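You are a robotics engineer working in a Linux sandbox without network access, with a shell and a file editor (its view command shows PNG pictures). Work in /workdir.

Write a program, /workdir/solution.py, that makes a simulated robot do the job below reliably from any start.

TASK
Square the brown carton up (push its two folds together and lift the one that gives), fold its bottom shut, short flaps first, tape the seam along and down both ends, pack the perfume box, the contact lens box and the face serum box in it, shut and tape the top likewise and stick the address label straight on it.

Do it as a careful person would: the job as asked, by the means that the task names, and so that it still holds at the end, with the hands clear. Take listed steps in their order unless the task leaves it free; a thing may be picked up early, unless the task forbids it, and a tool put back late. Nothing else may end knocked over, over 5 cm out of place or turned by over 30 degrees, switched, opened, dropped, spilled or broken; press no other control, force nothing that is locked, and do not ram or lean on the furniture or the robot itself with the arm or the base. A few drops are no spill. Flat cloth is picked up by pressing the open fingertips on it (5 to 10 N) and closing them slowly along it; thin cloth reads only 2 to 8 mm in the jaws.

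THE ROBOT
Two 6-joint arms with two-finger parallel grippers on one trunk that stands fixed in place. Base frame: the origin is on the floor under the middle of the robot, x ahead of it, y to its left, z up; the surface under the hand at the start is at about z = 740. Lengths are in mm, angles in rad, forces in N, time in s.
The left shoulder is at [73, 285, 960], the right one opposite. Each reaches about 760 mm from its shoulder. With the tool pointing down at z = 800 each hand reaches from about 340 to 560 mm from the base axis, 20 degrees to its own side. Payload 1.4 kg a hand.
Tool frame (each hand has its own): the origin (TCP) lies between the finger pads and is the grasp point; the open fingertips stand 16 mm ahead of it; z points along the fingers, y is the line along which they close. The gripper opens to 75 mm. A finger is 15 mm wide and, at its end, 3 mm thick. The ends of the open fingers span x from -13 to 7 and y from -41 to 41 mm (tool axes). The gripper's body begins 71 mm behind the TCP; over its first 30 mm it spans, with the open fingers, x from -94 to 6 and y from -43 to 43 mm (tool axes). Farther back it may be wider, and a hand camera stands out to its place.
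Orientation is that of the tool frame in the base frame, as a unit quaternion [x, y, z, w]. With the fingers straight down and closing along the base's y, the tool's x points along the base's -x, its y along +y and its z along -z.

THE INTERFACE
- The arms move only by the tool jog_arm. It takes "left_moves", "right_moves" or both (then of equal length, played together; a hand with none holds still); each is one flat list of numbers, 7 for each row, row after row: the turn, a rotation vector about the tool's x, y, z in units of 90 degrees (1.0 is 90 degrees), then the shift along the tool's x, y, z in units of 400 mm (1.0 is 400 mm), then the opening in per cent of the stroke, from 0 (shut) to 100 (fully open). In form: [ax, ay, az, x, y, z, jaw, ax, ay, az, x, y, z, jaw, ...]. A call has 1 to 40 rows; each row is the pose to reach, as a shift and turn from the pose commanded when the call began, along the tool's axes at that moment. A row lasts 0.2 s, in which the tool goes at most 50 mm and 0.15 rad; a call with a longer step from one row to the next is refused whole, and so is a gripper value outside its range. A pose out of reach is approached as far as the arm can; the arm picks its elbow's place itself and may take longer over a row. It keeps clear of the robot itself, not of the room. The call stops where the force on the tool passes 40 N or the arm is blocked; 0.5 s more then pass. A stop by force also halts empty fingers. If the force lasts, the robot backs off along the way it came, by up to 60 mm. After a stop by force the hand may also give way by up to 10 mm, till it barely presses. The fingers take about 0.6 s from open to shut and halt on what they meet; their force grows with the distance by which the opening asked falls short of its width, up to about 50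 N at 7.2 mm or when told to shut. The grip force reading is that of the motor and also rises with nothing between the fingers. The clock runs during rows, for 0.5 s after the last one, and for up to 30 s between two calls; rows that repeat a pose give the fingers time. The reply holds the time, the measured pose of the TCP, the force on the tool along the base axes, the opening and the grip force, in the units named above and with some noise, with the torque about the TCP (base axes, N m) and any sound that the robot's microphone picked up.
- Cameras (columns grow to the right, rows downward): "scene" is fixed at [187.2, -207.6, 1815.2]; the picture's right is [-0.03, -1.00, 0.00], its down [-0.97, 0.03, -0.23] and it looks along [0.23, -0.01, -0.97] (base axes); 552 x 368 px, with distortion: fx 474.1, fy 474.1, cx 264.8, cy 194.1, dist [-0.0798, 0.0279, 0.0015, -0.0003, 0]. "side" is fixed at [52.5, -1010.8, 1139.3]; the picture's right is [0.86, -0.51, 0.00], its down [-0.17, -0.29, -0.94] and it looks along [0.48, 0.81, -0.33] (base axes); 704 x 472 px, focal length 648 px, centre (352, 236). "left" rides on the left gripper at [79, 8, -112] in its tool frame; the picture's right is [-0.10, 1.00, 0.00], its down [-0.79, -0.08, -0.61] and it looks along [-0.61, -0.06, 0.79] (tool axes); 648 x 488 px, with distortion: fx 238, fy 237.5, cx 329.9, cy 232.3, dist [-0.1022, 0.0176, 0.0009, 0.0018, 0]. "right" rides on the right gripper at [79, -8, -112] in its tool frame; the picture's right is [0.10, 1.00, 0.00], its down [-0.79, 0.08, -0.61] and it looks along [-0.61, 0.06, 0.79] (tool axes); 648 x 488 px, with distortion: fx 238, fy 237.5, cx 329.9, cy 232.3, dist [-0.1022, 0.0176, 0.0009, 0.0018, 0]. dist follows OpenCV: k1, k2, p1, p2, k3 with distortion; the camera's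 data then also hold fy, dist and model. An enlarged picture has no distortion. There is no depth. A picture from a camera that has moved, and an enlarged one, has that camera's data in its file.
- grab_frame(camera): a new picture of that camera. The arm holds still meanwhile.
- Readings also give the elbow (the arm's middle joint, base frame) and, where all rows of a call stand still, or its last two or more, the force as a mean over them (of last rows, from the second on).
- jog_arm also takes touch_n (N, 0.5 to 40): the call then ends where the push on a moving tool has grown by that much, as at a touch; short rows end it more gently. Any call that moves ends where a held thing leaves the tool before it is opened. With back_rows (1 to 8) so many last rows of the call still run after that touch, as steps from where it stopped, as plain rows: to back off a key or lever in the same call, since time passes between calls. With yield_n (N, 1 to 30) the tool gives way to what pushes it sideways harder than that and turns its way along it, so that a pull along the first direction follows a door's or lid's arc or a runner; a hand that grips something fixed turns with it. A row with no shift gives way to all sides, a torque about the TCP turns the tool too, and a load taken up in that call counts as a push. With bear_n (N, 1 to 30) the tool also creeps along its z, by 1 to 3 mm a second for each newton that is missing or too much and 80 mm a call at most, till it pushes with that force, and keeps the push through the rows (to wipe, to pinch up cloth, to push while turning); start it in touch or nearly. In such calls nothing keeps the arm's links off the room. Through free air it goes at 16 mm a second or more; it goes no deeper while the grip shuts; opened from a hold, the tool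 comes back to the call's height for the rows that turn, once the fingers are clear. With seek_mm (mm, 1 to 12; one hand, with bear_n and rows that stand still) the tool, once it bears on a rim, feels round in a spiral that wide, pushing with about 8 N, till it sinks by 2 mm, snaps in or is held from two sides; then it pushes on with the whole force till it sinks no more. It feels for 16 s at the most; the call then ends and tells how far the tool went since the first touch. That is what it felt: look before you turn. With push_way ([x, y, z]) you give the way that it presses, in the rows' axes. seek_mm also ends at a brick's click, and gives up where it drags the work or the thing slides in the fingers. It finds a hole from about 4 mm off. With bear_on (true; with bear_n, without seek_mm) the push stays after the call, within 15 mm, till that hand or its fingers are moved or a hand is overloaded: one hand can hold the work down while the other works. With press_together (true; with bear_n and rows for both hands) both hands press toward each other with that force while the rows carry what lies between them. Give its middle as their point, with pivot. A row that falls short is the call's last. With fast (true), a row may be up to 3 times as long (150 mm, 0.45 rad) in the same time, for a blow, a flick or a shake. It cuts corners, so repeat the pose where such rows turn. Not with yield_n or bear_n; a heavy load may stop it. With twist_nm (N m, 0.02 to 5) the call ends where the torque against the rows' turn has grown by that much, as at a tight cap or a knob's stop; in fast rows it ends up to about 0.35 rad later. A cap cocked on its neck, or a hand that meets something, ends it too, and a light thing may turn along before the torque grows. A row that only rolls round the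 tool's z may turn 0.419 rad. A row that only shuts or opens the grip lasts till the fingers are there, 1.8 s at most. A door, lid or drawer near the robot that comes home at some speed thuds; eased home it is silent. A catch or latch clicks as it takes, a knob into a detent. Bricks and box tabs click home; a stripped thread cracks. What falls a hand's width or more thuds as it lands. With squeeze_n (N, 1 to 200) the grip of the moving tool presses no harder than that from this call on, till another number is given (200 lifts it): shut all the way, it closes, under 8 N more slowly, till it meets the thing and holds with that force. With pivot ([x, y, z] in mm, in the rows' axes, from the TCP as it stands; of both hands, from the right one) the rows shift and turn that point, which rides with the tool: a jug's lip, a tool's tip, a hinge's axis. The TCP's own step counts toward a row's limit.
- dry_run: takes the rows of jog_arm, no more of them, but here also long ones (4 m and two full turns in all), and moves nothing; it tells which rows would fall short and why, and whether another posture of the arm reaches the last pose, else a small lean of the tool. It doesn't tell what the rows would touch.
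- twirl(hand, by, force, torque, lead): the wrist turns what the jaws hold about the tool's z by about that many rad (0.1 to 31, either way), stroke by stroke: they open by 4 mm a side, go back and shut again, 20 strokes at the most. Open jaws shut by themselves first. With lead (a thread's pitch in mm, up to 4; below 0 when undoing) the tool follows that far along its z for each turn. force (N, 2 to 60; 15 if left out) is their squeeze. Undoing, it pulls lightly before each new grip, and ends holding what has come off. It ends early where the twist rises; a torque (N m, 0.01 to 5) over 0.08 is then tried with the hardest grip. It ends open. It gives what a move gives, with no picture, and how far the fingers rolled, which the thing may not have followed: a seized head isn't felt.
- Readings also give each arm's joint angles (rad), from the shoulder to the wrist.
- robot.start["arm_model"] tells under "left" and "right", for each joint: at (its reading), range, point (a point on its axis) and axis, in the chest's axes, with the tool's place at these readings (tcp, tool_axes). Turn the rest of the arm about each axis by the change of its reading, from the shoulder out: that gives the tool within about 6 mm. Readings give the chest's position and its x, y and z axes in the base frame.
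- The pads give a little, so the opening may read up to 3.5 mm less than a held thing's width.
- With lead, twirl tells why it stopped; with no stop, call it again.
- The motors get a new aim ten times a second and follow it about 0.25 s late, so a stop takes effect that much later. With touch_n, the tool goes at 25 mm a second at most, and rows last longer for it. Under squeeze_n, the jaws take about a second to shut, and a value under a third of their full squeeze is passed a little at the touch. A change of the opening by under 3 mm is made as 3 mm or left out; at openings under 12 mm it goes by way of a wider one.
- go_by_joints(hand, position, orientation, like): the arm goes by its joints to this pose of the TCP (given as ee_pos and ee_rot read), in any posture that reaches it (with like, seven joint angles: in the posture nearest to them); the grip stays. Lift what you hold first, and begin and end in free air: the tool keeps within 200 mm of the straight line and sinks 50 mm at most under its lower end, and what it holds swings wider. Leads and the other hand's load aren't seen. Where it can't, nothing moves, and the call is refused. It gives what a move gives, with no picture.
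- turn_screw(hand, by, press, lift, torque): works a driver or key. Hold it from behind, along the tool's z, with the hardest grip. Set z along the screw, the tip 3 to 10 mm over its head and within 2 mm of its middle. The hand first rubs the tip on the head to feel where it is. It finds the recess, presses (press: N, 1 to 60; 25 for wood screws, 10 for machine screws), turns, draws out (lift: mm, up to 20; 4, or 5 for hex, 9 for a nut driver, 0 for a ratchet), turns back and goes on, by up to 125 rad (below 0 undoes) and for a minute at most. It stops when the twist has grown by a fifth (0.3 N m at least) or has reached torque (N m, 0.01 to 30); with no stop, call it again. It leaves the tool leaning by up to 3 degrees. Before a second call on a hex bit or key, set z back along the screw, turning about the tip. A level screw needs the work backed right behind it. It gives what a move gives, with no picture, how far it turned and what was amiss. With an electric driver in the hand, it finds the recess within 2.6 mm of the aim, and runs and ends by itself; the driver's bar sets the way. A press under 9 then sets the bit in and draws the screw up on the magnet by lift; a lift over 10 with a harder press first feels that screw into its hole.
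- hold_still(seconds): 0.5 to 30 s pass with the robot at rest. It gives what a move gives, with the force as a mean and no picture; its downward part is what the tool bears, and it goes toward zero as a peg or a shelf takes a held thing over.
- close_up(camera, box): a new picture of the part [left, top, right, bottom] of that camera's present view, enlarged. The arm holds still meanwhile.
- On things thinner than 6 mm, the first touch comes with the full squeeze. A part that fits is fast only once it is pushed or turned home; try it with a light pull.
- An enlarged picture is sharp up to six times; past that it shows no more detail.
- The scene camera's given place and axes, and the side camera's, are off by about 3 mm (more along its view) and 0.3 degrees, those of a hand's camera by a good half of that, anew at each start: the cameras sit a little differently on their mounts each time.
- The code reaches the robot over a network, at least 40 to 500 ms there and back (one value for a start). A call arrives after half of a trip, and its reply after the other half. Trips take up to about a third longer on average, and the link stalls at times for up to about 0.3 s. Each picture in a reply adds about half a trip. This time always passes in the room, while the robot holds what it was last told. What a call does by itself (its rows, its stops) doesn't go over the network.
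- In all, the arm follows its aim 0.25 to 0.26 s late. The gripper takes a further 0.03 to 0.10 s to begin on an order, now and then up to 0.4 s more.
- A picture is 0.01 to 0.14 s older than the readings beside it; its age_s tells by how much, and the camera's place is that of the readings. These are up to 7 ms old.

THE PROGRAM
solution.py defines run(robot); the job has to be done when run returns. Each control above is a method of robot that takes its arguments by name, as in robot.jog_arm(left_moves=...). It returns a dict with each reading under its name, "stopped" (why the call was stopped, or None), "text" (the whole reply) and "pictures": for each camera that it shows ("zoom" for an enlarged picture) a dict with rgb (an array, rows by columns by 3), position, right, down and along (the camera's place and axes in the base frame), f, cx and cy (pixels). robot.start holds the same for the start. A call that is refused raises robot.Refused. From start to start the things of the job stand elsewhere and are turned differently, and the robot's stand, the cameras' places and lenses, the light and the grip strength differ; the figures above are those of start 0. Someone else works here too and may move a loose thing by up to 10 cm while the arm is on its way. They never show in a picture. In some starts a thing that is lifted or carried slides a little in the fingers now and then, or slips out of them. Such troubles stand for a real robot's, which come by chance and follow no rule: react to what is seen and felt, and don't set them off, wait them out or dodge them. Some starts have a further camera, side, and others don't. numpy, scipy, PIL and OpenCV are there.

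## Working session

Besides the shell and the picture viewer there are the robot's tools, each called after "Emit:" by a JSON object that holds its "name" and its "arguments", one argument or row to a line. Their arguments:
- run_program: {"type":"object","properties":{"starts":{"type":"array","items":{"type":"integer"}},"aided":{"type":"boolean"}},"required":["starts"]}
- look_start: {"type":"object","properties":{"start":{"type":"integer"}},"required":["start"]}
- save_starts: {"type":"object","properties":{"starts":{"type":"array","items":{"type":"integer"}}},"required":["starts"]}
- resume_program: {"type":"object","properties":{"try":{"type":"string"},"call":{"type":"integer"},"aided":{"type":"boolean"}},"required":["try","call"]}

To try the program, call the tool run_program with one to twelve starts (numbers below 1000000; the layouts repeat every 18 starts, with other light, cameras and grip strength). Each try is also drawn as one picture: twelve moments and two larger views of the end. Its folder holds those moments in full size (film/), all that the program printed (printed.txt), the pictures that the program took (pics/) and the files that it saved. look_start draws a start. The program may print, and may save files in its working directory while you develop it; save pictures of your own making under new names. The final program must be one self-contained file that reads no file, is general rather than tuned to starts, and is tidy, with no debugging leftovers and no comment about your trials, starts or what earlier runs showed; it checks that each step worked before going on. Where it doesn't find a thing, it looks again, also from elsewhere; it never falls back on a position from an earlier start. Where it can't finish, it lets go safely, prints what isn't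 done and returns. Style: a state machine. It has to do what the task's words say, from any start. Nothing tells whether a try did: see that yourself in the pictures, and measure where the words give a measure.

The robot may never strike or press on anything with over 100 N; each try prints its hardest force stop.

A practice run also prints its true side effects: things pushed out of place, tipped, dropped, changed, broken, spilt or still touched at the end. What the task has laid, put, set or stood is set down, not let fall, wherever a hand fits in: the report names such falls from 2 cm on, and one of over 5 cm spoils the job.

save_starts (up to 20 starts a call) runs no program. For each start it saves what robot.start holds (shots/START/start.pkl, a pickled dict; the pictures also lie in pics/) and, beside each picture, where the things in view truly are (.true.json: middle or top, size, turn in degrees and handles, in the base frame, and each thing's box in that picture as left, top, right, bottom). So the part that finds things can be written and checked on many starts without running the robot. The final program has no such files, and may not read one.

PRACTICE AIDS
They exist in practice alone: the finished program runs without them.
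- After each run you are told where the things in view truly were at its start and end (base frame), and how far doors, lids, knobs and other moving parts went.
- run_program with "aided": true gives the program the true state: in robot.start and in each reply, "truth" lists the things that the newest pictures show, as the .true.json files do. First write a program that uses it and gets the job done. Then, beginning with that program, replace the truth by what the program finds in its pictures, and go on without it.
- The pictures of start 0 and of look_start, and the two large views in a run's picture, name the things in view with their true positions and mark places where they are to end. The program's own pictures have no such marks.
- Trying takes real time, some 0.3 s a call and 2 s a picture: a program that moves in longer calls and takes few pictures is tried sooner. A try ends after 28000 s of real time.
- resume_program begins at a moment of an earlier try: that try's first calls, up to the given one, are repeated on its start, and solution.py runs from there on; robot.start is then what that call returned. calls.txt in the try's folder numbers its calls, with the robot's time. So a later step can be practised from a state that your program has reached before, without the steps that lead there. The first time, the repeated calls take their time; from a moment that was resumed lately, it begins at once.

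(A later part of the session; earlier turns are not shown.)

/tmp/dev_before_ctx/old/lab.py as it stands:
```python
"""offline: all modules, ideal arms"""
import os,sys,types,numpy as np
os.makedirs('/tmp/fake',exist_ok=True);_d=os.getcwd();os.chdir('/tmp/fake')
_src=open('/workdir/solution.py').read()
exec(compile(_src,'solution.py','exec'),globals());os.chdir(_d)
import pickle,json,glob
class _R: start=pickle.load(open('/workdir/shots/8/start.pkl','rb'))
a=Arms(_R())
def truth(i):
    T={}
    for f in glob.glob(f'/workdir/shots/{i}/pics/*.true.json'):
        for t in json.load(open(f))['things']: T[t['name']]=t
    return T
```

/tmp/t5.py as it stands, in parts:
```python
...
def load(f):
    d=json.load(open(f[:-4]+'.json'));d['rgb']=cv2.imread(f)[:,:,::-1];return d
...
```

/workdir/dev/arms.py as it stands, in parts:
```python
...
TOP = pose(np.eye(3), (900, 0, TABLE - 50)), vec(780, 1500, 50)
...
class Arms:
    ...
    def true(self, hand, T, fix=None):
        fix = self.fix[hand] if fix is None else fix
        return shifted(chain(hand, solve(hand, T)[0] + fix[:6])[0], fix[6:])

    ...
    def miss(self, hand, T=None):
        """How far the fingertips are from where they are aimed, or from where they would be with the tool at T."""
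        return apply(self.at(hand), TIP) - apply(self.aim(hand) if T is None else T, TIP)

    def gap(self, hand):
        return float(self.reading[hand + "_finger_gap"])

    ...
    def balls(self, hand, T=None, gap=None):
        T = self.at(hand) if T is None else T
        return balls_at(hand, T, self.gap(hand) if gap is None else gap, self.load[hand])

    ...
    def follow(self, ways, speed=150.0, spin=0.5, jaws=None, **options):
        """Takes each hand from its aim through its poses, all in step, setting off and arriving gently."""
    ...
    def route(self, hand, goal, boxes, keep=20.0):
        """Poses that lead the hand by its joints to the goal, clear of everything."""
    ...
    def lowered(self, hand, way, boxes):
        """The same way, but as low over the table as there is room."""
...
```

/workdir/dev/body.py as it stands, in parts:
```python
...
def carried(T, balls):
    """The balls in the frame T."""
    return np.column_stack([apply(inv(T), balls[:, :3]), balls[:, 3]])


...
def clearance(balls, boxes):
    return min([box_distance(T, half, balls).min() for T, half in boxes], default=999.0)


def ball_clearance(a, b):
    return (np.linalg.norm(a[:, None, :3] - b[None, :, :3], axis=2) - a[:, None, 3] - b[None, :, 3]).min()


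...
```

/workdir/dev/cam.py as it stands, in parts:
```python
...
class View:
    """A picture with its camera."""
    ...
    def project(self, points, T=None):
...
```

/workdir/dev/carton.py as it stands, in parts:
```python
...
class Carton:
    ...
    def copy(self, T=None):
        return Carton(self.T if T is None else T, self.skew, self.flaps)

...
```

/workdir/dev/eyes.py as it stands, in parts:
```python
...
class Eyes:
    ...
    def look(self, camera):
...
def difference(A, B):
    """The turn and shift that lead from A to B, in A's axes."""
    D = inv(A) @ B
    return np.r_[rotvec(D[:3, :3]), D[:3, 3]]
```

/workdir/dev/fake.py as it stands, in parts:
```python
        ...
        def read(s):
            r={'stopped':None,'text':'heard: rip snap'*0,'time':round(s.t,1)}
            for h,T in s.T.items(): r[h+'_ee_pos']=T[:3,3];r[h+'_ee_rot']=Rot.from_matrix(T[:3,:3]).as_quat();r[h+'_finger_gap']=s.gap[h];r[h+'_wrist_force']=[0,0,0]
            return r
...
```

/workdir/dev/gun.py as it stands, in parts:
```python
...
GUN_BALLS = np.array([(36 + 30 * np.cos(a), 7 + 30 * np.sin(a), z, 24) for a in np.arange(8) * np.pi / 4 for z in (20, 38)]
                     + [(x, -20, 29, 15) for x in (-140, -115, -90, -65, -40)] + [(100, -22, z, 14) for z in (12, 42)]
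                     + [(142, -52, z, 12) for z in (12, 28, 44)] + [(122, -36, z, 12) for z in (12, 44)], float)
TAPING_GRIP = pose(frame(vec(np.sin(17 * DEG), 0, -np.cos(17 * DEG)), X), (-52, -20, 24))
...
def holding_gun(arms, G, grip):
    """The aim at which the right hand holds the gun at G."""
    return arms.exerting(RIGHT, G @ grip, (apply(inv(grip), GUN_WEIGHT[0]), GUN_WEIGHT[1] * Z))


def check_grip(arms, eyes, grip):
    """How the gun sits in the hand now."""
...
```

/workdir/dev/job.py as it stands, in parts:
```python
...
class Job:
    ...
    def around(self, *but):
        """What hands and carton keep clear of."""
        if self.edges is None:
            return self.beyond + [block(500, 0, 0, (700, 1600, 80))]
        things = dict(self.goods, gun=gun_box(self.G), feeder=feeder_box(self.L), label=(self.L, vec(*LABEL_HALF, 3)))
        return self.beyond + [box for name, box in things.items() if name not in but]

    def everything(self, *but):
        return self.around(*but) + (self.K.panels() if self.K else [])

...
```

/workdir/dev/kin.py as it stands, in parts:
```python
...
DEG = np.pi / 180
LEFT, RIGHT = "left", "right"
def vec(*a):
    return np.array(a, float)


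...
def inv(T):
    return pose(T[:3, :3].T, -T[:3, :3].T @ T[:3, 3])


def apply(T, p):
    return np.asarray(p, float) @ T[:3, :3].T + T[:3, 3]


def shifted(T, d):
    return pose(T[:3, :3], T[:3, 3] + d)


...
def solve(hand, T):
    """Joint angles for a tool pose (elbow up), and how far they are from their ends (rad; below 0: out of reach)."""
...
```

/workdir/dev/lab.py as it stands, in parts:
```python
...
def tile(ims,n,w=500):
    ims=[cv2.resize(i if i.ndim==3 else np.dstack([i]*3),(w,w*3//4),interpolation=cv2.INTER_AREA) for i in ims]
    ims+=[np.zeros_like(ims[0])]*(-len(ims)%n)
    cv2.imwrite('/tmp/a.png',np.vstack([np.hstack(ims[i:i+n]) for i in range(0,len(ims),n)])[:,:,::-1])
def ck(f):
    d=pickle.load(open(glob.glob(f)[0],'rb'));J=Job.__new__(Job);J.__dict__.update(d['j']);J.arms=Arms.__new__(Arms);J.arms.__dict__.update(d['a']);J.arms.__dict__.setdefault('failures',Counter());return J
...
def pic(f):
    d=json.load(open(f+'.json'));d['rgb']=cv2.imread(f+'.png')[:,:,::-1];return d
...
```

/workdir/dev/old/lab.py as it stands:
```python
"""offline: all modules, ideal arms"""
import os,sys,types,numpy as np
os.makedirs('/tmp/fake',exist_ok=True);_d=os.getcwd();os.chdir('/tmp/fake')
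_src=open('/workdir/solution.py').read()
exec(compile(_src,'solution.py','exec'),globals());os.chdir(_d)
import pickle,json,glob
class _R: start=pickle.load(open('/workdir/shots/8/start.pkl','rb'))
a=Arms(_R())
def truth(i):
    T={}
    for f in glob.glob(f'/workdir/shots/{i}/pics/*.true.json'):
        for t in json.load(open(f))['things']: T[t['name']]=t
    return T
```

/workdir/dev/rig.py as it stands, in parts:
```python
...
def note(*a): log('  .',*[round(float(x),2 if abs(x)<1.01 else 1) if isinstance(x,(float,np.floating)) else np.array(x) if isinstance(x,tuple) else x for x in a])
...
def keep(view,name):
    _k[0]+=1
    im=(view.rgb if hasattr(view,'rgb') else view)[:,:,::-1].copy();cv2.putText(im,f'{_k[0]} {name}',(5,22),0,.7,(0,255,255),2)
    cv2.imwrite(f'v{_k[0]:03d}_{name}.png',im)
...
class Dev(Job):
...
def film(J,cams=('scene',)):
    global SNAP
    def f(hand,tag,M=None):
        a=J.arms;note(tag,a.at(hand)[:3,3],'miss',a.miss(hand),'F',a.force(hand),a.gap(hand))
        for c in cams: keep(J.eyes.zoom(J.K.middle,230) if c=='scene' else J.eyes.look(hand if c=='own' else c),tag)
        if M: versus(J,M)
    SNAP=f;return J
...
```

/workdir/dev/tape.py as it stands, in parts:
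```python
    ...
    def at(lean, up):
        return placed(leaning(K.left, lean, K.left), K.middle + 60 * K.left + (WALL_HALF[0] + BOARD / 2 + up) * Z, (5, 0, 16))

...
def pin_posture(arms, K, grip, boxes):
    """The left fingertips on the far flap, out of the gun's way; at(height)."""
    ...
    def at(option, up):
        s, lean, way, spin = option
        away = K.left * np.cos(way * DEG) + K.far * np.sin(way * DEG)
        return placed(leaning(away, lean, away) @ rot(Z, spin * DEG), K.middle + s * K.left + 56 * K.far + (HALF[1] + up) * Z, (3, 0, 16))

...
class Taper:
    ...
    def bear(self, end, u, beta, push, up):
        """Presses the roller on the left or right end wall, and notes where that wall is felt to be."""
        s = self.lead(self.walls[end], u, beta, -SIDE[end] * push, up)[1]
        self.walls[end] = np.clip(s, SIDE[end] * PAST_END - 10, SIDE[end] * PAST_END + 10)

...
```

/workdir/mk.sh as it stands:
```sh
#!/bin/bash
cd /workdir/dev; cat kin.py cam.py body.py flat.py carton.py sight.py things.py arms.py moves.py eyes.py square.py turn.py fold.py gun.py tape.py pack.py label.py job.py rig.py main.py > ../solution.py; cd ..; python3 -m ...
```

Emit:
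{"name": "resume_program", "arguments": {
  "try": "090_start1020",
  "call": 307
}}

```text
start 1020: the program ran to its end; ended at 884 s after 146 calls; force stops 0; side effects: none; picture: runs/092_start1020/film.png
truly, at the start (base frame, mm): brown carton middle [500.0, -165.0, 742.0], turned -90.0 degrees; perfume box middle [496.0, 4.0, 758.0], turned 176.0 degrees; brown carton inside top [455.0, -165.0, 818.0], turned -90.0 degrees; contact lens box middle [351.0, 127.0, 753.0], turned -99.0 degrees; face serum box middle [523.0, 157.0, 757.0], turned -99.0 degrees; address label middle [598.0, 50.0, 815.0], turned -90.0 degrees; brown carton front bottom flap middle [411.0, -165.0, 742.0], turned to 0.0 degrees (shut 90.0, open 0.0); brown carton left bottom flap middle [415.0, -135.0, 748.0], turned to 0.0 degrees (shut 90.0, open 0.0); brown carton back bottom flap middle [411.0, -315.0, 751.0], turned to 0.0 degrees (shut 90.0, open 0.0); brown carton left wall middle [500.0, -135.0, 748.0], turned to 2.0 degrees (shut 90.0, open 0.0); brown carton right bottom flap middle [415.0, -345.0, 744.0], turned to -0.0 degrees (shut 90.0, open 0.0); brown carton back wall middle [500.0, -315.0, 751.0], turned to 178.0 degrees (shut 90.0, open 0.0); brown carton right wall middle [500.0, -345.0, 744.0], turned to 2.0 degrees (shut 90.0, open 0.0); brown carton left top flap middle [585.0, -135.0, 748.0], turned to 0.0 degrees (shut 90.0, open 0.0); brown carton front top flap middle [589.0, -165.0, 742.0], turned to 0.0 degrees (shut 90.0, open 0.0); brown carton back top flap middle [589.0, -315.0, 751.0], turned to 0.0 degrees (shut 90.0, open 0.0)
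truly, at the end (base frame, mm): brown carton middle [329.0, -197.0, 866.0], turned -45.0 degrees; perfume box middle [379.0, 164.0, 758.0], turned -180.0 degrees; brown carton inside top [383.0, -143.0, 911.0], turned -45.0 degrees; contact lens box middle [325.0, 253.0, 753.0], turned -179.0 degrees; face serum box middle [523.0, 157.0, 757.0], turned -99.0 degrees; address label middle [598.0, 50.0, 815.0], turned -90.0 degrees; brown carton right bottom flap middle [433.0, -192.0, 913.0], turned to 90.0 degrees (shut 90.0, open 0.0); brown carton left wall middle [309.0, -67.0, 866.0], turned to 89.0 degrees (shut 90.0, open 0.0); brown carton right wall middle [459.0, -220.0, 866.0], turned to 89.0 degrees (shut 90.0, open 0.0); brown carton left bottom flap middle [336.0, -95.0, 913.0], turned to 90.0 degrees (shut 90.0, open 0.0); brown carton front bottom flap middle [356.0, -170.0, 917.0], turned to 90.2 degrees (shut 90.0, open 0.0); brown carton back bottom flap middle [413.0, -117.0, 917.0], turned to 90.3 degrees (shut 90.0, open 0.0); brown carton left top flap middle [309.0, -67.0, 782.0], turned to -0.1 degrees (shut 90.0, open 0.0); brown carton back wall middle [440.0, -91.0, 866.0], turned to 91.0 degrees (shut 90.0, open 0.0); brown carton right top flap middle [459.0, -220.0, 782.0], turned to -0.0 degrees (shut 90.0, open 0.0); brown carton front top flap middle [329.0, -196.0, 778.0], turned to 0.5 degrees (shut 90.0, open 0.0)
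truly, parts that move: brown carton front bottom flap turns from 90 (shut) to 0 (open) degrees: 0 at the start, -26.2 to 90.3 on the way, 90.2 at the end; brown carton left bottom flap turns from 90 (shut) to 0 (open) degrees: 0 at the start, 0 to 137.3 on the way, 90 at the end; brown carton back bottom flap turns from 90 (shut) to 0 (open) degrees: 0 at the start, -19.7 to 90.3 on the way, 90.3 at the end; brown carton left wall turns from 90 (shut) to 0 (open) degrees: 2 at the start, 2 to 135 on the way, 89 at the end; brown carton right bottom flap turns from 90 (shut) to 0 (open) degrees: -0 at the start, -0 to 147 on the way, 90 at the end; brown carton back wall turns from 90 (shut) to 0 (open) degrees: 178 at the start, 45 to 178 on the way, 91 at the end; brown carton right wall turns from 90 (shut) to 0 (open) degrees: 2 at the start, 2 to 135 on the way, 89 at the end; brown carton left top flap turns from 90 (shut) to 0 (open) degrees: 0 at the start, -0.3 to 0 on the way, -0.1 at the end
```

```bash
cd /workdir && for r in 091_start2013 092_start1020; do sed -n '/\. flat \[.*\] \[/,$p' runs/$r/log.txt | sed 's/ grip \[.*//; s/  \. //' | cut -c1-120 | tr -s ' '; ls runs/$r/v*png | xargs -n1 basename | tr '\n' ' '; done
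```

```text
flat [-0.9 -3.1 -1.1] [ -0.1 6.8 -11. ]
roller [-143 -46 -30] [ -1. -142.8 -45.8] [-0.5 -0.4] grip -0.34 [-50.1 24. ] 0.4
roller [-131 -46 -30] [ -1.6 -129.4 -45.9] [-0.6 -0.4] grip -0.4 [-50.2 24.1] 1.0
 .rip
roller [-121 -46 -30 6 0] [ 0.8 -120.9 -45.7] [-0.7 -0.9] grip -0.09 [-49.9 23.8] 0.97
roller [-121 -46 -30 6 0] [ -0.1 -121. -45.4] [-0.7 -0.3] grip -0.23 [-50. 24.] 0.9
 .rip
roller [-121 -26 -26 6 1] [ 1.7 -121.1 -25.2] [-0.6 -0.5] grip -0.29 [-50. 24.] 0.14
 .rip
roller [-121 -8 -22 5 2] [ 0.7 -113.6 -0.7] [-1.1 -0.3] grip -1.1 [-50.4 24.9] -0.82
roller [-121 20 -15 0 0] [ 0.4 -120.5 21.1] [-0.4 -0.8] grip -0.71 [-50.2 24.5] -0.65
roller [-100 18 -12 0 0] [ -2.6 -94.5 19.9] [-0.6 0.1] grip -0.96 [-50.3 24.7] 0.14
roller [-95 12 -10 1 -7] [ -8.7 -90.7 5.1] [-0.1 1.8] grip -1.1 [-50.4 24.9] 2.5
roller [-72 12 -7 1 -7] [ -5.7 -67.4 4.8] [-0.2 1.4] grip -1.2 [-50.5 25.1] 4.7
roller [-48 12 -5 1 -7] [ -2. -42.2 5.5] [-0.1 1. ] grip -0.78 [-50.2 24.5] 6.0
 .snap, rip, rip
roller [-24 12 -2 1 -7] [ 0.1 -19.7 6.2] [-0.2 0.8] grip -0.34 [-50.1 24.1] 6.3
 .rip
roller [ 0 12 0 1 -7] [0.2 3.4 6.9] [-0.4 1. ] grip -0.11 [-50. 23.7] 6.4
 .rip
 .rip
pin [0.1 1.5 4.8] [-0.8 1.9 0.4] [ 1.4 1.8 -14.3]
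 .rip
roller [24 12 5 1 -7] [-1.1 27. 7.1] [0.1 1.9] grip -0.87 [-50.3 24.4] 6.1
 .rip
roller [48 12 12 1 -7] [ 2.8 50.5 8.2] [-0.4 0.5] grip -0.43 [-50.1 24.1] 5.5
 .rip
roller [72 12 21 1 -7] [ 3. 72.9 9.3] [-0.5 0.3] grip -0.26 [-50. 23.9] 4.5
 .rip
roller [94 12 30 1 -7] [ 1.7 93.7 10.2] [-0.4 0.4] grip -0.29 [-50. 24.] 3.8
 .rip
roller [102 13 36 1 0] [ 2.9 106.6 12.5] [-0.5 -0. ] grip -0.28 [-50. 24.] 2.6
roller [127 13 50 0 0] [ 2.8 128.5 11.6] [-0.4 0.3] grip -0.44 [-50.1 24.1] 1.3
roller [127 -3 60 0 0] [ 1.1 129. -5. ] [-0.2 -0.1] grip -0.45 [-50.1 24.1] 0.89
 .rip
roller [121 -7 60 -6 0] [ -2.3 118. -6. ] [ 0.8 -0.1] grip -0.5 [-50.2 24. ] 1.7
roller [118 -7 60 -6 0] [ -2. 117.6 -6.7] [ 1.1 -0.3] grip -0.74 [-50.3 24.3] 2.3
roller [118 -10 60 -6 -1] [ 0.1 117.7 -11.6] [ 0.9 -0.9] grip -0.68 [-50.3 24.2] 2.3
 .rip
roller [118 -28 60 -6 -2] [ 0.9 118.4 -30.1] [ 0.2 -0.8] grip -0.35 [-50.2 23.7] 2.1
 .rip
roller [118 -46 60 -6 -2] [ 0.2 118.7 -46.6] [ 0.5 -0.4] grip -0.49 [-50.2 23.8] 1.9
roller [119 -46 48 -4 -2] [ 0.7 118.1 -46.1] [ 0.6 -0.5] grip -0.37 [-50.1 23.7] 1.8
 .snap
roller [119 -46 40 -4 -2] [ 3.1 118.5 -45.8] [ 0.5 -1. ] grip 0.09 [-49.9 23. ] 0.88
roller [164 -46 30] [ -0. 161.6 -44.9] [0.3 0.1] grip -0.29 [-50.1 23.4] 0.54
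left [ 0.6 -19.3 26.7] [-2.2 1.1 13.8]
roller [164 -20 28] [ 1.5 162.7 -19.1] [-0.3 -0.6] grip 0.28 [-49.8 22.7] 0.39
left [ 0.6 -19.3 26.7] [-1.3 1.8 13. ]
 TEXT[438] the left forearm leant on something, up to 5 N
roller [164 7 25] [-11.7 153.4 0.5] [-1. 2.6] grip 0.09 [-49.9 23. ] 2.8
left [ 0.7 -19.3 26.7] [-1.2 0.7 13.2]
 TEXT[442] the left forearm leant on something, up to 7 N
roller [164 34 22] [ 3.5 162.7 35.4] [-0. -0.2] grip 0.12 [-50.1 23.6] 1.7
left [ 0.8 -19.2 26.7] [-0.8 0.9 14. ]
roller [164 60 20] [ 0.6 161.9 61.5] [0.3 0.2] grip -0.41 [-50.4 24.4] 1.01
left [ 0.8 -19.2 26.7] [-1.6 -0.1 14.2]
check_tape n=451 t=670 cpu=9
 TEXT[452] stopped in row 22 (right hand): the held thing left the tool; the commanded pose is now the measured one
!! check_tape stopped in row 22 (right hand): the held thing left the tool ['return_gun', 'put_gun', 'travel', 'follow',
END 676.2 taping the bottom, packing the face serum box, packing the contact lens box, packing the perfume box, taping t
v001_see.png v002_out.png v003_out.png v004_rise.png v005_rise.png v006_rise.png v007_rise.png v008_rise.png v009_rise.png v010_out.png v011_out.png v012_trouble.png v013_trouble.png v014_end.png v015_end.png flat [ 0.1 -1.3 -3.8] [ 1.1 5.6 -10.3]
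roller [-143 -46 -30] [ -2.1 -142.5 -45.7] [-0.7 0.3] grip -0.69 [-53.1 22.3] 0.6
roller [-131 -46 -30] [ 1. -130.8 -45.6] [-0.1 -0.6] grip -0.32 [-52.9 21.9] 0.52
 .rip
roller [-121 -46 -30 6 0] [ -0.3 -116. -43.9] [-0.9 -0. ] grip -0.41 [-52.9 21.9] 0.56
roller [-116 -46 -30 6 0] [ 0.5 -115.6 -45.4] [-0.8 -0.3] grip -0.42 [-52.9 22. ] 0.34
 .rip
roller [-116 -26 -26 6 1] [ 3.4 -112.1 -24.7] [-0.6 -1. ] grip -0.2 [-52.8 21.7] -0.81
 .rip
roller [-112 -8 -22 5 2] [ 1.2 -111.7 -6.2] [-0.6 -0.5] grip -0.32 [-52.8 21.8] -1.4
roller [-121 20 -15 0 0] [ -0.7 -118.9 20.3] [-0.3 0.2] grip -0.71 [-53. 22.2] -1.5
roller [-100 18 -12 0 0] [ -0.7 -95.3 19.5] [-0.4 -0.4] grip -0.3 [-52.8 21.8] -0.82
 .rip
roller [-95 12 -10 1 -7] [ -1.3 -89.9 11.9] [0.1 0.2] grip -0.16 [-52.8 21.7] -0.19
 .rip, rip
roller [-72 12 -7 1 -7] [ 0.8 -70.3 11.5] [0.1 0.4] grip -0.61 [-53. 22.1] -0.94
 .rip
roller [-48 12 -5 1 -7] [ 0.9 -48.4 11.6] [-0.3 -0.4] grip -0.36 [-52.9 21.7] -1.1
 .rip
roller [-24 12 -2 1 -7] [ 2.3 -24.6 11.8] [-0.1 -0.3] grip -0.37 [-52.9 21.9] -2.0
 .rip
roller [ 0 12 0 1 -7] [ 0.8 -1.2 12. ] [-0.1 -0.4] grip -0.3 [-52.8 21.8] -2.3
pin [0.8 0.8 2.4] [-0.7 2. -3.7] [ 1.6 0.5 -12.7]
 .rip
roller [24 12 5 1 -7] [ 1.1 25.3 12.6] [-0. -0.5] grip -0.14 [-52.7 21.3] -2.7
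 .rip
roller [48 12 12 1 -7] [ 0.8 48.9 13.5] [ 0.1 -0.3] grip -0.36 [-52.8 21.7] -3.2
 .rip, rip
roller [72 12 21 1 -7] [ 0.1 72.4 13.8] [-0.2 -0.4] grip -0.33 [-52.8 21.7] -3.2
 .rip
roller [94 12 30 1 -7] [-1.9 89.8 14.1] [0.1 0. ] grip -0.48 [-52.9 21.9] -2.5
roller [102 13 36 1 0] [ 0.2 102.4 15.9] [-0.1 -0.2] grip -0.67 [-53. 22.1] -2.8
roller [127 13 50 0 0] [ -1.1 129.9 9. ] [-0.7 0.2] grip -0.13 [-52.7 21.4] -1.9
roller [127 -3 60 0 0] [ -0.5 129.5 -6.3] [0. 0.] grip -0.14 [-52.7 21.4] -1.7
 .rip
roller [121 -7 60 -6 0] [ -7.3 112.6 -3.5] [ 1.7 -0. ] grip -0.2 [-52.8 21.4] 0.69
roller [113 -7 60 -6 0] [ -2.9 108.5 -6.1] [ 1.2 -0.2] grip -0.03 [-52.7 21. ] 1.9
roller [111 -10 60 -6 -1] [ -1.7 108.4 -9.6] [ 1.4 -0.2] grip -0.24 [-52.8 21.2] 2.4
 .rip
roller [111 -28 60 -6 -2] [ -0.3 108.8 -29.2] [ 1.2 -0.1] grip -0.34 [-52.9 21.4] 2.5
 .rip
roller [111 -46 60 -6 -2] [ 0.6 109.1 -48.5] [ 0.9 -0.3] grip 0.01 [-52.7 20.9] 2.5
roller [111 -46 48 -4 -2] [ 1.7 108.7 -48.2] [ 0.8 -0.3] grip -0.06 [-52.8 21. ] 1.8
 .snap
roller [111 -46 40 -4 -2] [ 1. 108.8 -47.3] [0.6 0.1] grip 0.08 [-52.7 21. ] 1.6
roller [164 -46 30] [ 1.7 163.3 -44.9] [0.5 0.3] grip -0.24 [-52.9 21.1] 0.48
left [ 2. -19.9 23.6] [-0.6 -0.8 12.9]
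roller [164 -20 28] [ 2.3 163.6 -20.7] [ 0.3 -0.2] grip -0.15 [-52.8 21. ] -0.37
left [ 2. -19.9 23.6] [-0.2 0.7 12.5]
roller [164 7 25] [ 1.6 162.3 7.9] [ 0.2 -0.6] grip 0.25 [-52.6 20.5] -0.63
left [ 2. -19.9 23.6] [ 0.7 0.9 12.8]
roller [164 34 22] [ 1.4 162.4 33.4] [0.4 0. ] grip -0.01 [-52.7 20.9] -1.4
left [ 2. -19.9 23.6] [ 0.1 1.5 13.6]
roller [164 60 20] [ -0.6 163.2 60.2] [0.8 0.5] grip -0.49 [-53. 21.8] -1.5
left [ 2. -19.9 23.6] [-0.7 0.1 13. ]
check_tape n=438 t=840 cpu=10
seen 384 -143 S yaw 44 skew 90 [90 90 90 90] 0.96
tape 1.0 1.0 1.0
turn_over n=453 t=883 cpu=12
v001_see.png v002_out.png v003_out.png v004_rise.png v005_rise.png v006_rise.png v007_rise.png v008_rise.png v009_rise.png v010_out.png v011_out.png v012_see.png v013_tail.png v014_tail.png 
```

```bash
cd /workdir && cat > /tmp/e.py <<'E'
import cv2,numpy as np,glob
fs=[glob.glob(f'runs/091_start2013/v{n:03d}*')[0] for n in (6,7,8,9,12,13)]
ims=[cv2.resize(cv2.imread(f),(520,370)) for f in fs]
ims=[(255*(i/255.)**0.7).astype(np.uint8) for i in ims]
cv2.imwrite('/tmp/a.png',np.vstack([np.hstack(ims[0::2]),np.hstack(ims[1::2])]))
E
python3 /tmp/e.py
```

```text
(no output)
```

View /tmp/a.png

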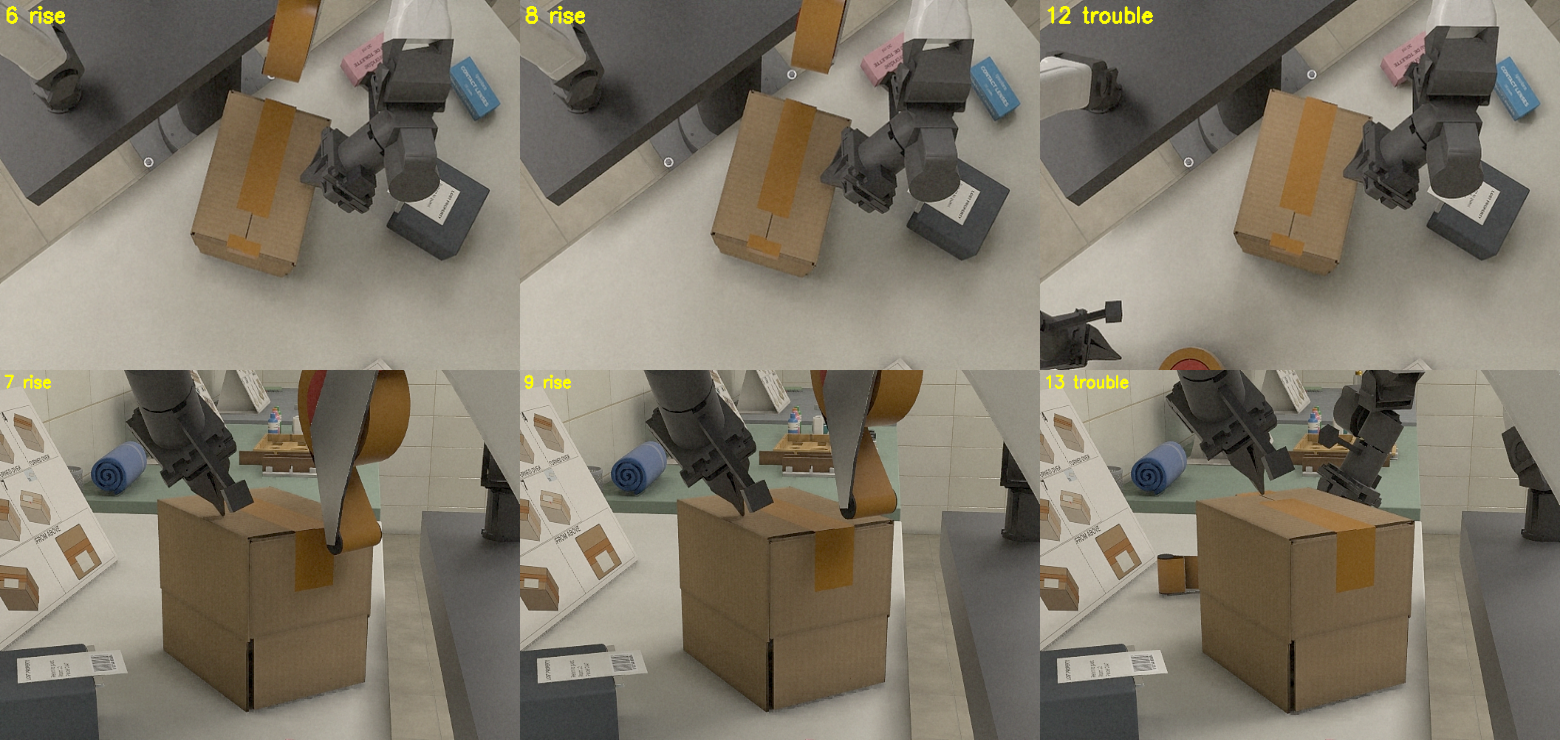

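```bash
cd /workdir && ls runs/091_start2013/film; sed -n '/^43[0-9] /p;/^44[0-9] /p;/^45[0-9] /p' runs/091_start2013/calls.txt | tr '\n' ';'; cat > /tmp/e2.py <<'E'
exec(open('dev/lab.py').read())
run='runs/091_start2013'
J=ck(f'{run}/check_tape_451.ck');K=J.K;A=J.arms
d=pickle.load(open(f'{run}/check_tape_451.ck','rb'));mount=d['e']['mount'][RIGHT]
P=pin_posture(A,K,J.grip,J.around('gun'));L=A.balls(LEFT,P.at(0),0)
fs=sorted(glob.glob(run+'/pics/*_right.png'))[-5:];print(fs)
ims=[]
for f in fs[1:4]:
    f=f[:-4];D=pic(f);T=A.true(RIGHT,View(D,white=np.ones(3)).T@inv(mount));v=View(D,T@mount)
    im=(255*(D['rgb']/255.)**.7).astype(np.uint8).copy()
    for b in L[-9:]:
        p=v.project(b[:3]);cv2.circle(im,(int(p[0]),int(p[1])),3,(0,255,0),-1)
    ims.append(im);G=T@inv(J.grip);print(apply(G,np.array([(-153,-20,29),(36,7,0),(142,-52,28)])).round().tolist(),T[:3,3].round())
print(L[-9:].round().tolist())
tile(ims,3,520)
E
python3 /tmp/e2.py
```

```text
00_0s.png
01_29s.png
02_70s.png
03_94s.png
04_123s.png
05_154s.png
06_214s.png
07_264s.png
08_340s.png
09_444s.png
10_585s.png
11_677s.png
430 656.3 s jog_arm;431 656.3 s grab_frame;432 656.5 s close_up;433 656.6 s close_up;434 658.0 s jog_arm;435 658.1 s grab_frame;436 658.2 s close_up;437 658.3 s close_up;438 659.8 s jog_arm;439 659.8 s grab_frame;440 660.0 s close_up;441 660.0 s close_up;442 661.5 s jog_arm;443 661.5 s grab_frame;444 661.7 s close_up;445 661.8 s close_up;446 663.2 s jog_arm;447 663.2 s grab_frame;448 663.4 s close_up;449 663.5 s close_up;450 668.5 s jog_arm;451 670.4 s jog_arm;452 676.2 s jog_arm;453 676.3 s close_up;454 676.4 s close_up;455 676.5 s close_up;456 676.6 s close_up;['runs/091_start2013/pics/479_right.png', 'runs/091_start2013/pics/483_right.png', 'runs/091_start2013/pics/487_right.png',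 'runs/091_start2013/pics/491_right.png', 'runs/091_start2013/pics/495_right.png']
[[195.0, 71.0, 1176.0], [287.0, 1.0, 1021.0], [263.0, -14.0, 900.0]] [ 226.   38. 1083.]
[[201.0, 63.0, 1196.0], [287.0, -10.0, 1039.0], [258.0, -28.0, 919.0]] [ 229.   28. 1103.]
[[212.0, 53.0, 1239.0], [295.0, -5.0, 1075.0], [264.0, -12.0, 954.0]] [ 238.   27. 1143.]
[[466.0, -9.0, 1089.0, 32.0], [486.0, -24.0, 1102.0, 37.0], [447.0, 5.0, 1118.0, 32.0], [412.0, 32.0, 1138.0, 42.0], [212.0, 184.0, 1161.0, 42.0], [252.0, 154.0, 1156.0, 36.0], [292.0, 123.0, 1151.0, 36.0], [332.0, 93.0, 1147.0, 36.0], [372.0, 62.0, 1142.0, 36.0]]
```

View /tmp/a.png

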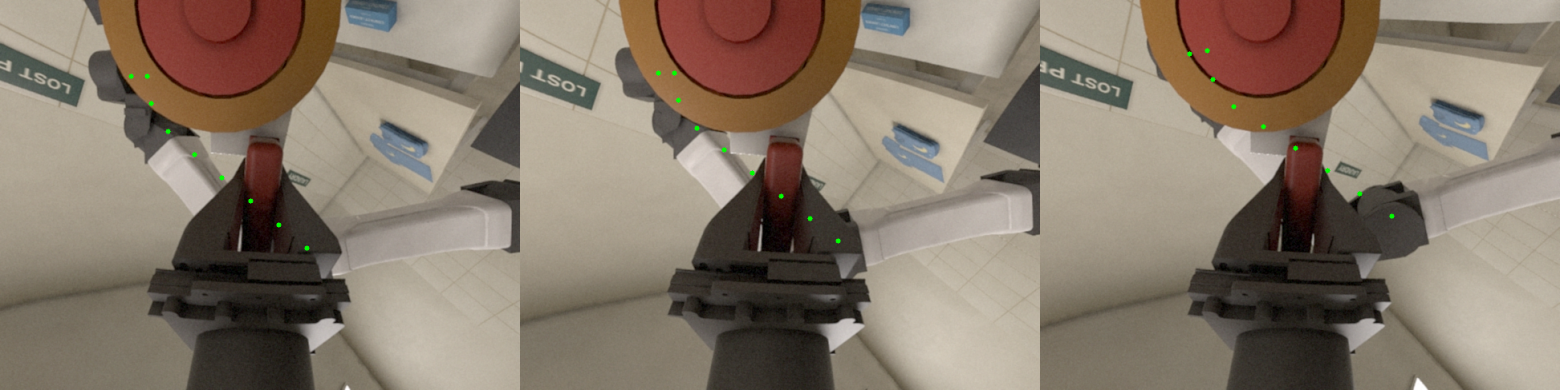

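```bash
cd /workdir && cat > /tmp/e2.py <<'E'
exec(open('dev/lab.py').read())
def ret(f):
    J=ck(f);K=J.K;A=J.arms;grip=J.grip;A.load[RIGHT]=carried(grip,GUN_BALLS);boxes=J.everything('gun')
    way=A.lowered(RIGHT,A.route(RIGHT,holding_gun(A,shifted(J.G,45*Z),grip),boxes,15),boxes)
    got={}
    A.play=lambda paths,*a,**k: got.update(paths)
    A.follow({RIGHT:way},220,.65)
    for n,T in enumerate(got[RIGHT],1):
        G=T@inv(grip);b=A.balls(RIGHT,T,22)
        if n%2==0: print(n,T[:3,3].round(),'gravity in gun',(-G[2,:3]).round(2).tolist(),'table',round(clearance(b,[TOP])),'boxes',round(clearance(b,boxes)),'left',round(ball_clearance(b,A.balls(LEFT))),np.round(A.solve(RIGHT,T)[0]/DEG))
ret('runs/091_start2013/check_tape_451.ck')
E
python3 /tmp/e2.py; grep -h "right hand): the held" runs/0[789]*/log.txt | grep '^!!' | cut -c1-150;  grep -l "right hand): the held" runs/0[789]*/log.txt
```

```text
2 [ 473. -284. 1146.] gravity in gun [0.96, 0.28, -0.02] table 218 boxes 38 left 107 [-15.  -2.  95.  25.  40.  -3.]
4 [ 473. -311. 1129.] gravity in gun [0.89, 0.45, -0.11] table 219 boxes 39 left 106 [-18.   0.  93.  29.  42.   5.]
6 [ 471. -338. 1104.] gravity in gun [0.78, 0.58, -0.21] table 216 boxes 37 left 105 [-22.   2.  95.  31.  45.  13.]
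8 [ 467. -364. 1081.] gravity in gun [0.66, 0.68, -0.32] table 210 boxes 39 left 106 [-26.   4.  96.  32.  47.  21.]
10 [ 460. -389. 1057.] gravity in gun [0.52, 0.74, -0.43] table 198 boxes 43 left 112 [-29.   6.  97.  34.  50.  30.]
12 [ 451. -414. 1020.] gravity in gun [0.37, 0.75, -0.54] table 175 boxes 33 left 122 [-33.   8. 102.  33.  52.  38.]
14 [ 439. -438.  986.] gravity in gun [0.23, 0.73, -0.65] table 156 boxes 37 left 138 [-36.  11. 105.  32.  55.  46.]
16 [ 426. -461.  929.] gravity in gun [0.11, 0.66, -0.74] table 113 boxes 41 left 168 [-40.  15. 112.  26.  57.  54.]
18 [ 410. -483.  872.] gravity in gun [0.01, 0.56, -0.83] table 69 boxes 72 left 212 [-44.  22. 116.  20.  60.  63.]
20 [ 391. -504.  827.] gravity in gun [-0.06, 0.44, -0.9] table 38 boxes 82 left 264 [-47.  28. 118.  17.  62.  71.]
22 [ 370. -522.  818.] gravity in gun [-0.1, 0.3, -0.95] table 40 boxes 73 left 311 [-51.  29. 117.  22.  65.  79.]
24 [ 346. -538.  811.] gravity in gun [-0.1, 0.15, -0.98] table 41 boxes 72 left 335 [-55.  30. 116.  28.  67.  88.]
26 [ 320. -552.  819.] gravity in gun [-0.06, 0.01, -1.0] table 54 boxes 83 left 357 [-59.  28. 114.  36.  70.  96.]
28 [ 378. -552.  820.] gravity in gun [-0.06, 0.0, -1.0] table 55 boxes 26 left 361 [-51.  33. 105.  37.  70. 105.]
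!! tape stopped in row 24 (right hand): the held thing left the tool ['return_gun', 'put_gun', 'travel', 'follow', 'play'] 349
!! clear_table stopped in row 7 (right hand): the held thing left the tool ['put_aside', 'take', 'pick', 'move', 'follow', 'play'] 67
!! check_tape stopped in row 25 (right hand): the held thing left the tool ['return_gun', 'put_gun', 'travel', 'follow', 'play'] 415
!! check_tape stopped in row 16 (right hand): the held thing left the tool ['return_gun', 'put_gun', 'travel', 'follow', 'play'] 708
!! check_tape stopped in row 18 (right hand): the held thing left the tool ['return_gun', 'put_gun', 'travel', 'follow', 'play'] 414
!! check_tape stopped in row 22 (right hand): the held thing left the tool ['return_gun', 'put_gun', 'travel', 'follow', 'play'] 452
runs/085_start62/log.txt
runs/086_start36/log.txt
runs/086_start69/log.txt
runs/089_start1020/log.txt
runs/089_start69/log.txt
runs/091_start2013/log.txt
```

```bash
cd /workdir
cat > dev/main.py <<'E'
def run(robot):
    J = Dev(robot, 'turn_over', resume=('091_start2013', 451))
    A, grip = J.arms, J.grip
    boxes = J.everything('gun')
    way = A.lowered(RIGHT, A.route(RIGHT, holding_gun(A, shifted(J.G, 45 * Z), grip), boxes, 15), boxes)
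    try:
        for n in range(0, len(way), 3):
            A.follow({RIGHT: way[n:n + 3]}, 220, .65)
            grip = check_grip(A, J.eyes, grip)
            G = A.at(RIGHT) @ inv(grip)
            note(n, J.robot.t, A.at(RIGHT)[:3, 3], 'g', (-G[2, :3] * 10), 'grip', difference(TAPING_GRIP, grip) / vec(DEG, DEG, DEG, 1, 1, 1), A.gap(RIGHT), A.reading['right_grasp_force'], A.miss(RIGHT))
    except Trouble as t:
        note(t)
    keep(J.eyes.look('scene'), 'end')
E
./mk.sh
```

```text
(no output)
```

Emit:
{"name": "resume_program", "arguments": {
  "try": "091_start2013",
  "call": 451
}}

```text
start 2013: the program ran to its end; ended at 689 s after 31 calls; force stops 0; side effects: lp gun is still touched; picture: runs/093_start2013/film.png
truly, at the start (base frame, mm): brown carton middle [387.0, -120.0, 742.0], turned -83.0 degrees; perfume box middle [371.0, 71.0, 758.0], turned -76.0 degrees; brown carton inside top [342.0, -126.0, 818.0], turned -83.0 degrees; contact lens box middle [436.0, 280.0, 753.0], turned -6.0 degrees; face serum box middle [272.0, 127.0, 757.0], turned -149.0 degrees; address label middle [519.0, 78.0, 815.0], turned -68.0 degrees; brown carton left bottom flap middle [299.0, -100.0, 748.0], turned to 0.0 degrees (shut 90.0, open 0.0); brown carton front bottom flap middle [299.0, -131.0, 742.0], turned to 0.0 degrees (shut 90.0, open 0.0); brown carton left wall middle [383.0, -90.0, 748.0], turned to 2.0 degrees (shut 90.0, open 0.0); brown carton back bottom flap middle [316.0, -280.0, 751.0], turned to 0.0 degrees (shut 90.0, open 0.0); brown carton left top flap middle [467.0, -80.0, 748.0], turned to 0.0 degrees (shut 90.0, open 0.0); brown carton front top flap middle [475.0, -110.0, 742.0], turned to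 0.0 degrees (shut 90.0, open 0.0); brown carton back wall middle [405.0, -269.0, 751.0], turned to 178.0 degrees (shut 90.0, open 0.0); brown carton back top flap middle [493.0, -258.0, 751.0], turned to 0.0 degrees (shut 90.0, open 0.0); label feeder middle [550.0, 91.0, 777.0], turned -68.0 degrees
truly, at the end (base frame, mm): brown carton middle [299.0, -177.0, 866.0], turned -52.0 degrees; perfume box middle [289.0, 166.0, 758.0], turned -94.0 degrees; brown carton inside top [360.0, -130.0, 911.0], turned -52.0 degrees; contact lens box middle [436.0, 280.0, 753.0], turned -6.0 degrees; face serum box middle [384.0, 185.0, 757.0], turned 165.0 degrees; address label middle [519.0, 78.0, 815.0], turned -68.0 degrees; brown carton back bottom flap middle [400.0, -107.0, 940.0], turned to 53.3 degrees (shut 90.0, open 0.0); red tape gun middle [424.0, -511.0, 809.0], turned 25.0 degrees; brown carton left bottom flap middle [319.0, -79.0, 914.0], turned to 88.7 degrees (shut 90.0, open 0.0); brown carton back wall middle [425.0, -88.0, 866.0], turned to 92.5 degrees (shut 90.0, open 0.0); brown carton front bottom flap middle [322.0, -160.0, 942.0], turned to 48.7 degrees (shut 90.0, open 0.0); brown carton right bottom flap middle [405.0, -186.0, 914.0], turned to 88.8 degrees (shut 90.0, open 0.0); brown carton left wall middle [297.0, -48.0, 866.0], turned to 87.5 degrees (shut 90.0, open 0.0); brown carton right wall middle [428.0, -217.0, 866.0], turned to 87.5 degrees (shut 90.0, open 0.0); brown carton back top flap middle [425.0, -88.0, 778.0], turned to 0.0 degrees (shut 90.0, open 0.0); brown carton left top flap middle [297.0, -48.0, 782.0], turned to 0.0 degrees (shut 90.0, open 0.0)
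truly, parts that move: brown carton left bottom flap turns from 90 (shut) to 0 (open) degrees: 0 at the start, 0 to 90 on the way, 88.7 at the end; brown carton front bottom flap turns from 90 (shut) to 0 (open) degrees: 0 at the start, 0 to 90.3 on the way, 48.7 at the end; brown carton left wall turns from 90 (shut) to 0 (open) degrees: 2 at the start, 2 to 89 on the way, 87.5 at the end; brown carton back bottom flap turns from 90 (shut) to 0 (open) degrees: 0 at the start, 0 to 90.3 on the way, 53.3 at the end; brown carton left top flap turns from 90 (shut) to 0 (open) degrees: 0 at the start, 0 to 0 on the way, 0 at the end; brown carton front top flap turns from 90 (shut) to 0 (open) degrees: 0 at the start, -0.2 to 0.1 on the way, 0.1 at the end; brown carton back wall turns from 90 (shut) to 0 (open) degrees: 178 at the start, 91 to 178 on the way, 92.5 at the end; brown carton back top flap turns from 90 (shut) to 0 (open) degrees: 0 at the start, -0.4 to 1.4 on the way, 0 at the end
```

```bash
cd /workdir && cut -c1-170 runs/093_start2013/log.txt | tr -s ' '; python3 -c "
import cv2
im=cv2.imread('runs/093_start2013/film.png');print(im.shape);cv2.imwrite('/tmp/a.png',cv2.resize(im,None,fx=1400/im.shape[1],fy=1400/im.shape[1],interpolation=cv2.INTER_AREA))"
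```

```text
 . 0 671.7 [ 470.2 -282.1 1139.3] g [9.5 2.9 0.9] grip [ 0. 7.2 0. -7.6 2.6 -1.9] 21.8 57.1 [-2.6 -0.6 -6.7]
 . 3 673.1 [ 470.5 -310.7 1125.8] g [ 8.9 4.5 -0. ] grip [ 0. 7.6 0. -7.5 2.6 -1.5] 21.8 57.3 [-3.1 -1.4 -5.5]
 . 6 674.3 [ 468.5 -338.9 1101.9] g [ 8.1 5.8 -1.2] grip [ 0. 6.9 0. -7.7 2.6 -2.6] 21.8 56.9 [-3. -2.3 -3.9]
 . 9 675.7 [ 465.9 -364.9 1077.5] g [ 7. 6.7 -2.4] grip [ 0. 7.4 0. -7.6 2.6 -1.6] 21.8 56.6 [-1. -1.8 -3.9]
 . 12 677.0 [ 458.5 -393.4 1054. ] g [ 5.9 7.2 -3.6] grip [ 0. 7.4 0. -7.6 2.6 -1.8] 21.8 57.2 [-1.3 -4.5 -3.9]
 . 15 678.2 [ 447.5 -417.8 1014.4] g [ 4.8 7.3 -5. ] grip [ 0. 7.5 0. -7.5 2.7 -1.7] 21.8 56.8 [-3.3 -3.8 -5.7]
 . 18 679.5 [ 434.9 -443.1 978.5] g [ 3.6 7. -6.2] grip [ 0. 7.2 0. -7.6 2.5 -1.9] 21.8 57.0 [-4.4 -4.8 -7. ]
 . 21 680.7 [ 421.3 -467.9 921.1] g [ 2.6 6.3 -7.3] grip [ 0. 7.4 0. -7.6 2.6 -1.7] 21.8 57.2 [-4.3 -6.3 -6.1]
 . 24 681.9 [ 403.3 -490.1 862.7] g [ 1.7 5.4 -8.3] grip [ 0. 6.9 0. -7.6 2.6 -2.5] 21.8 56.9 [-6.1 -6.4 -6.4]
 . 27 683.2 [ 384.6 -509.9 818.6] g [ 1.2 4.2 -9. ] grip [ 0. 7.5 0. -7.6 2.7 -1.7] 21.8 56.6 [-6. -5.6 -7.2]
 . 30 684.4 [ 363.7 -528.2 811. ] g [ 0.9 2.8 -9.6] grip [ 0. 7.4 0. -7.6 2.6 -1.8] 21.8 57.0 [-5.7 -5.4 -7.7]
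 . 33 685.7 [ 338.8 -542.7 803.5] g [ 0.9 1.4 -9.9] grip [ 0. 7.1 0. -7.7 2.7 -2.2] 21.8 57.1 [-6.7 -3.8 -8.2]
 . 36 686.9 [ 313.3 -555. 811.8] g [ 1.2 0. -9.9] grip [ 0. 7.2 0. -7.6 2.6 -2.1] 21.8 56.8 [-5.7 -3. -8.3]
 . 39 687.9 [ 348.5 -558.9 813.6] g [ 1.2 0.1 -9.9] grip [ 0. 7.1 0. -7.7 2.6 -2.3] 21.8 56.5 [-6.6 -4.6 -7.3]
 . 42 689.0 [ 371.6 -555.8 812.5] g [ 1.2 0.1 -9.9] grip [ 0. 7.4 0. -7.6 2.6 -1.7] 21.8 56.8 [-7.4 -3.8 -7.6]
(1000, 1280, 3)
```

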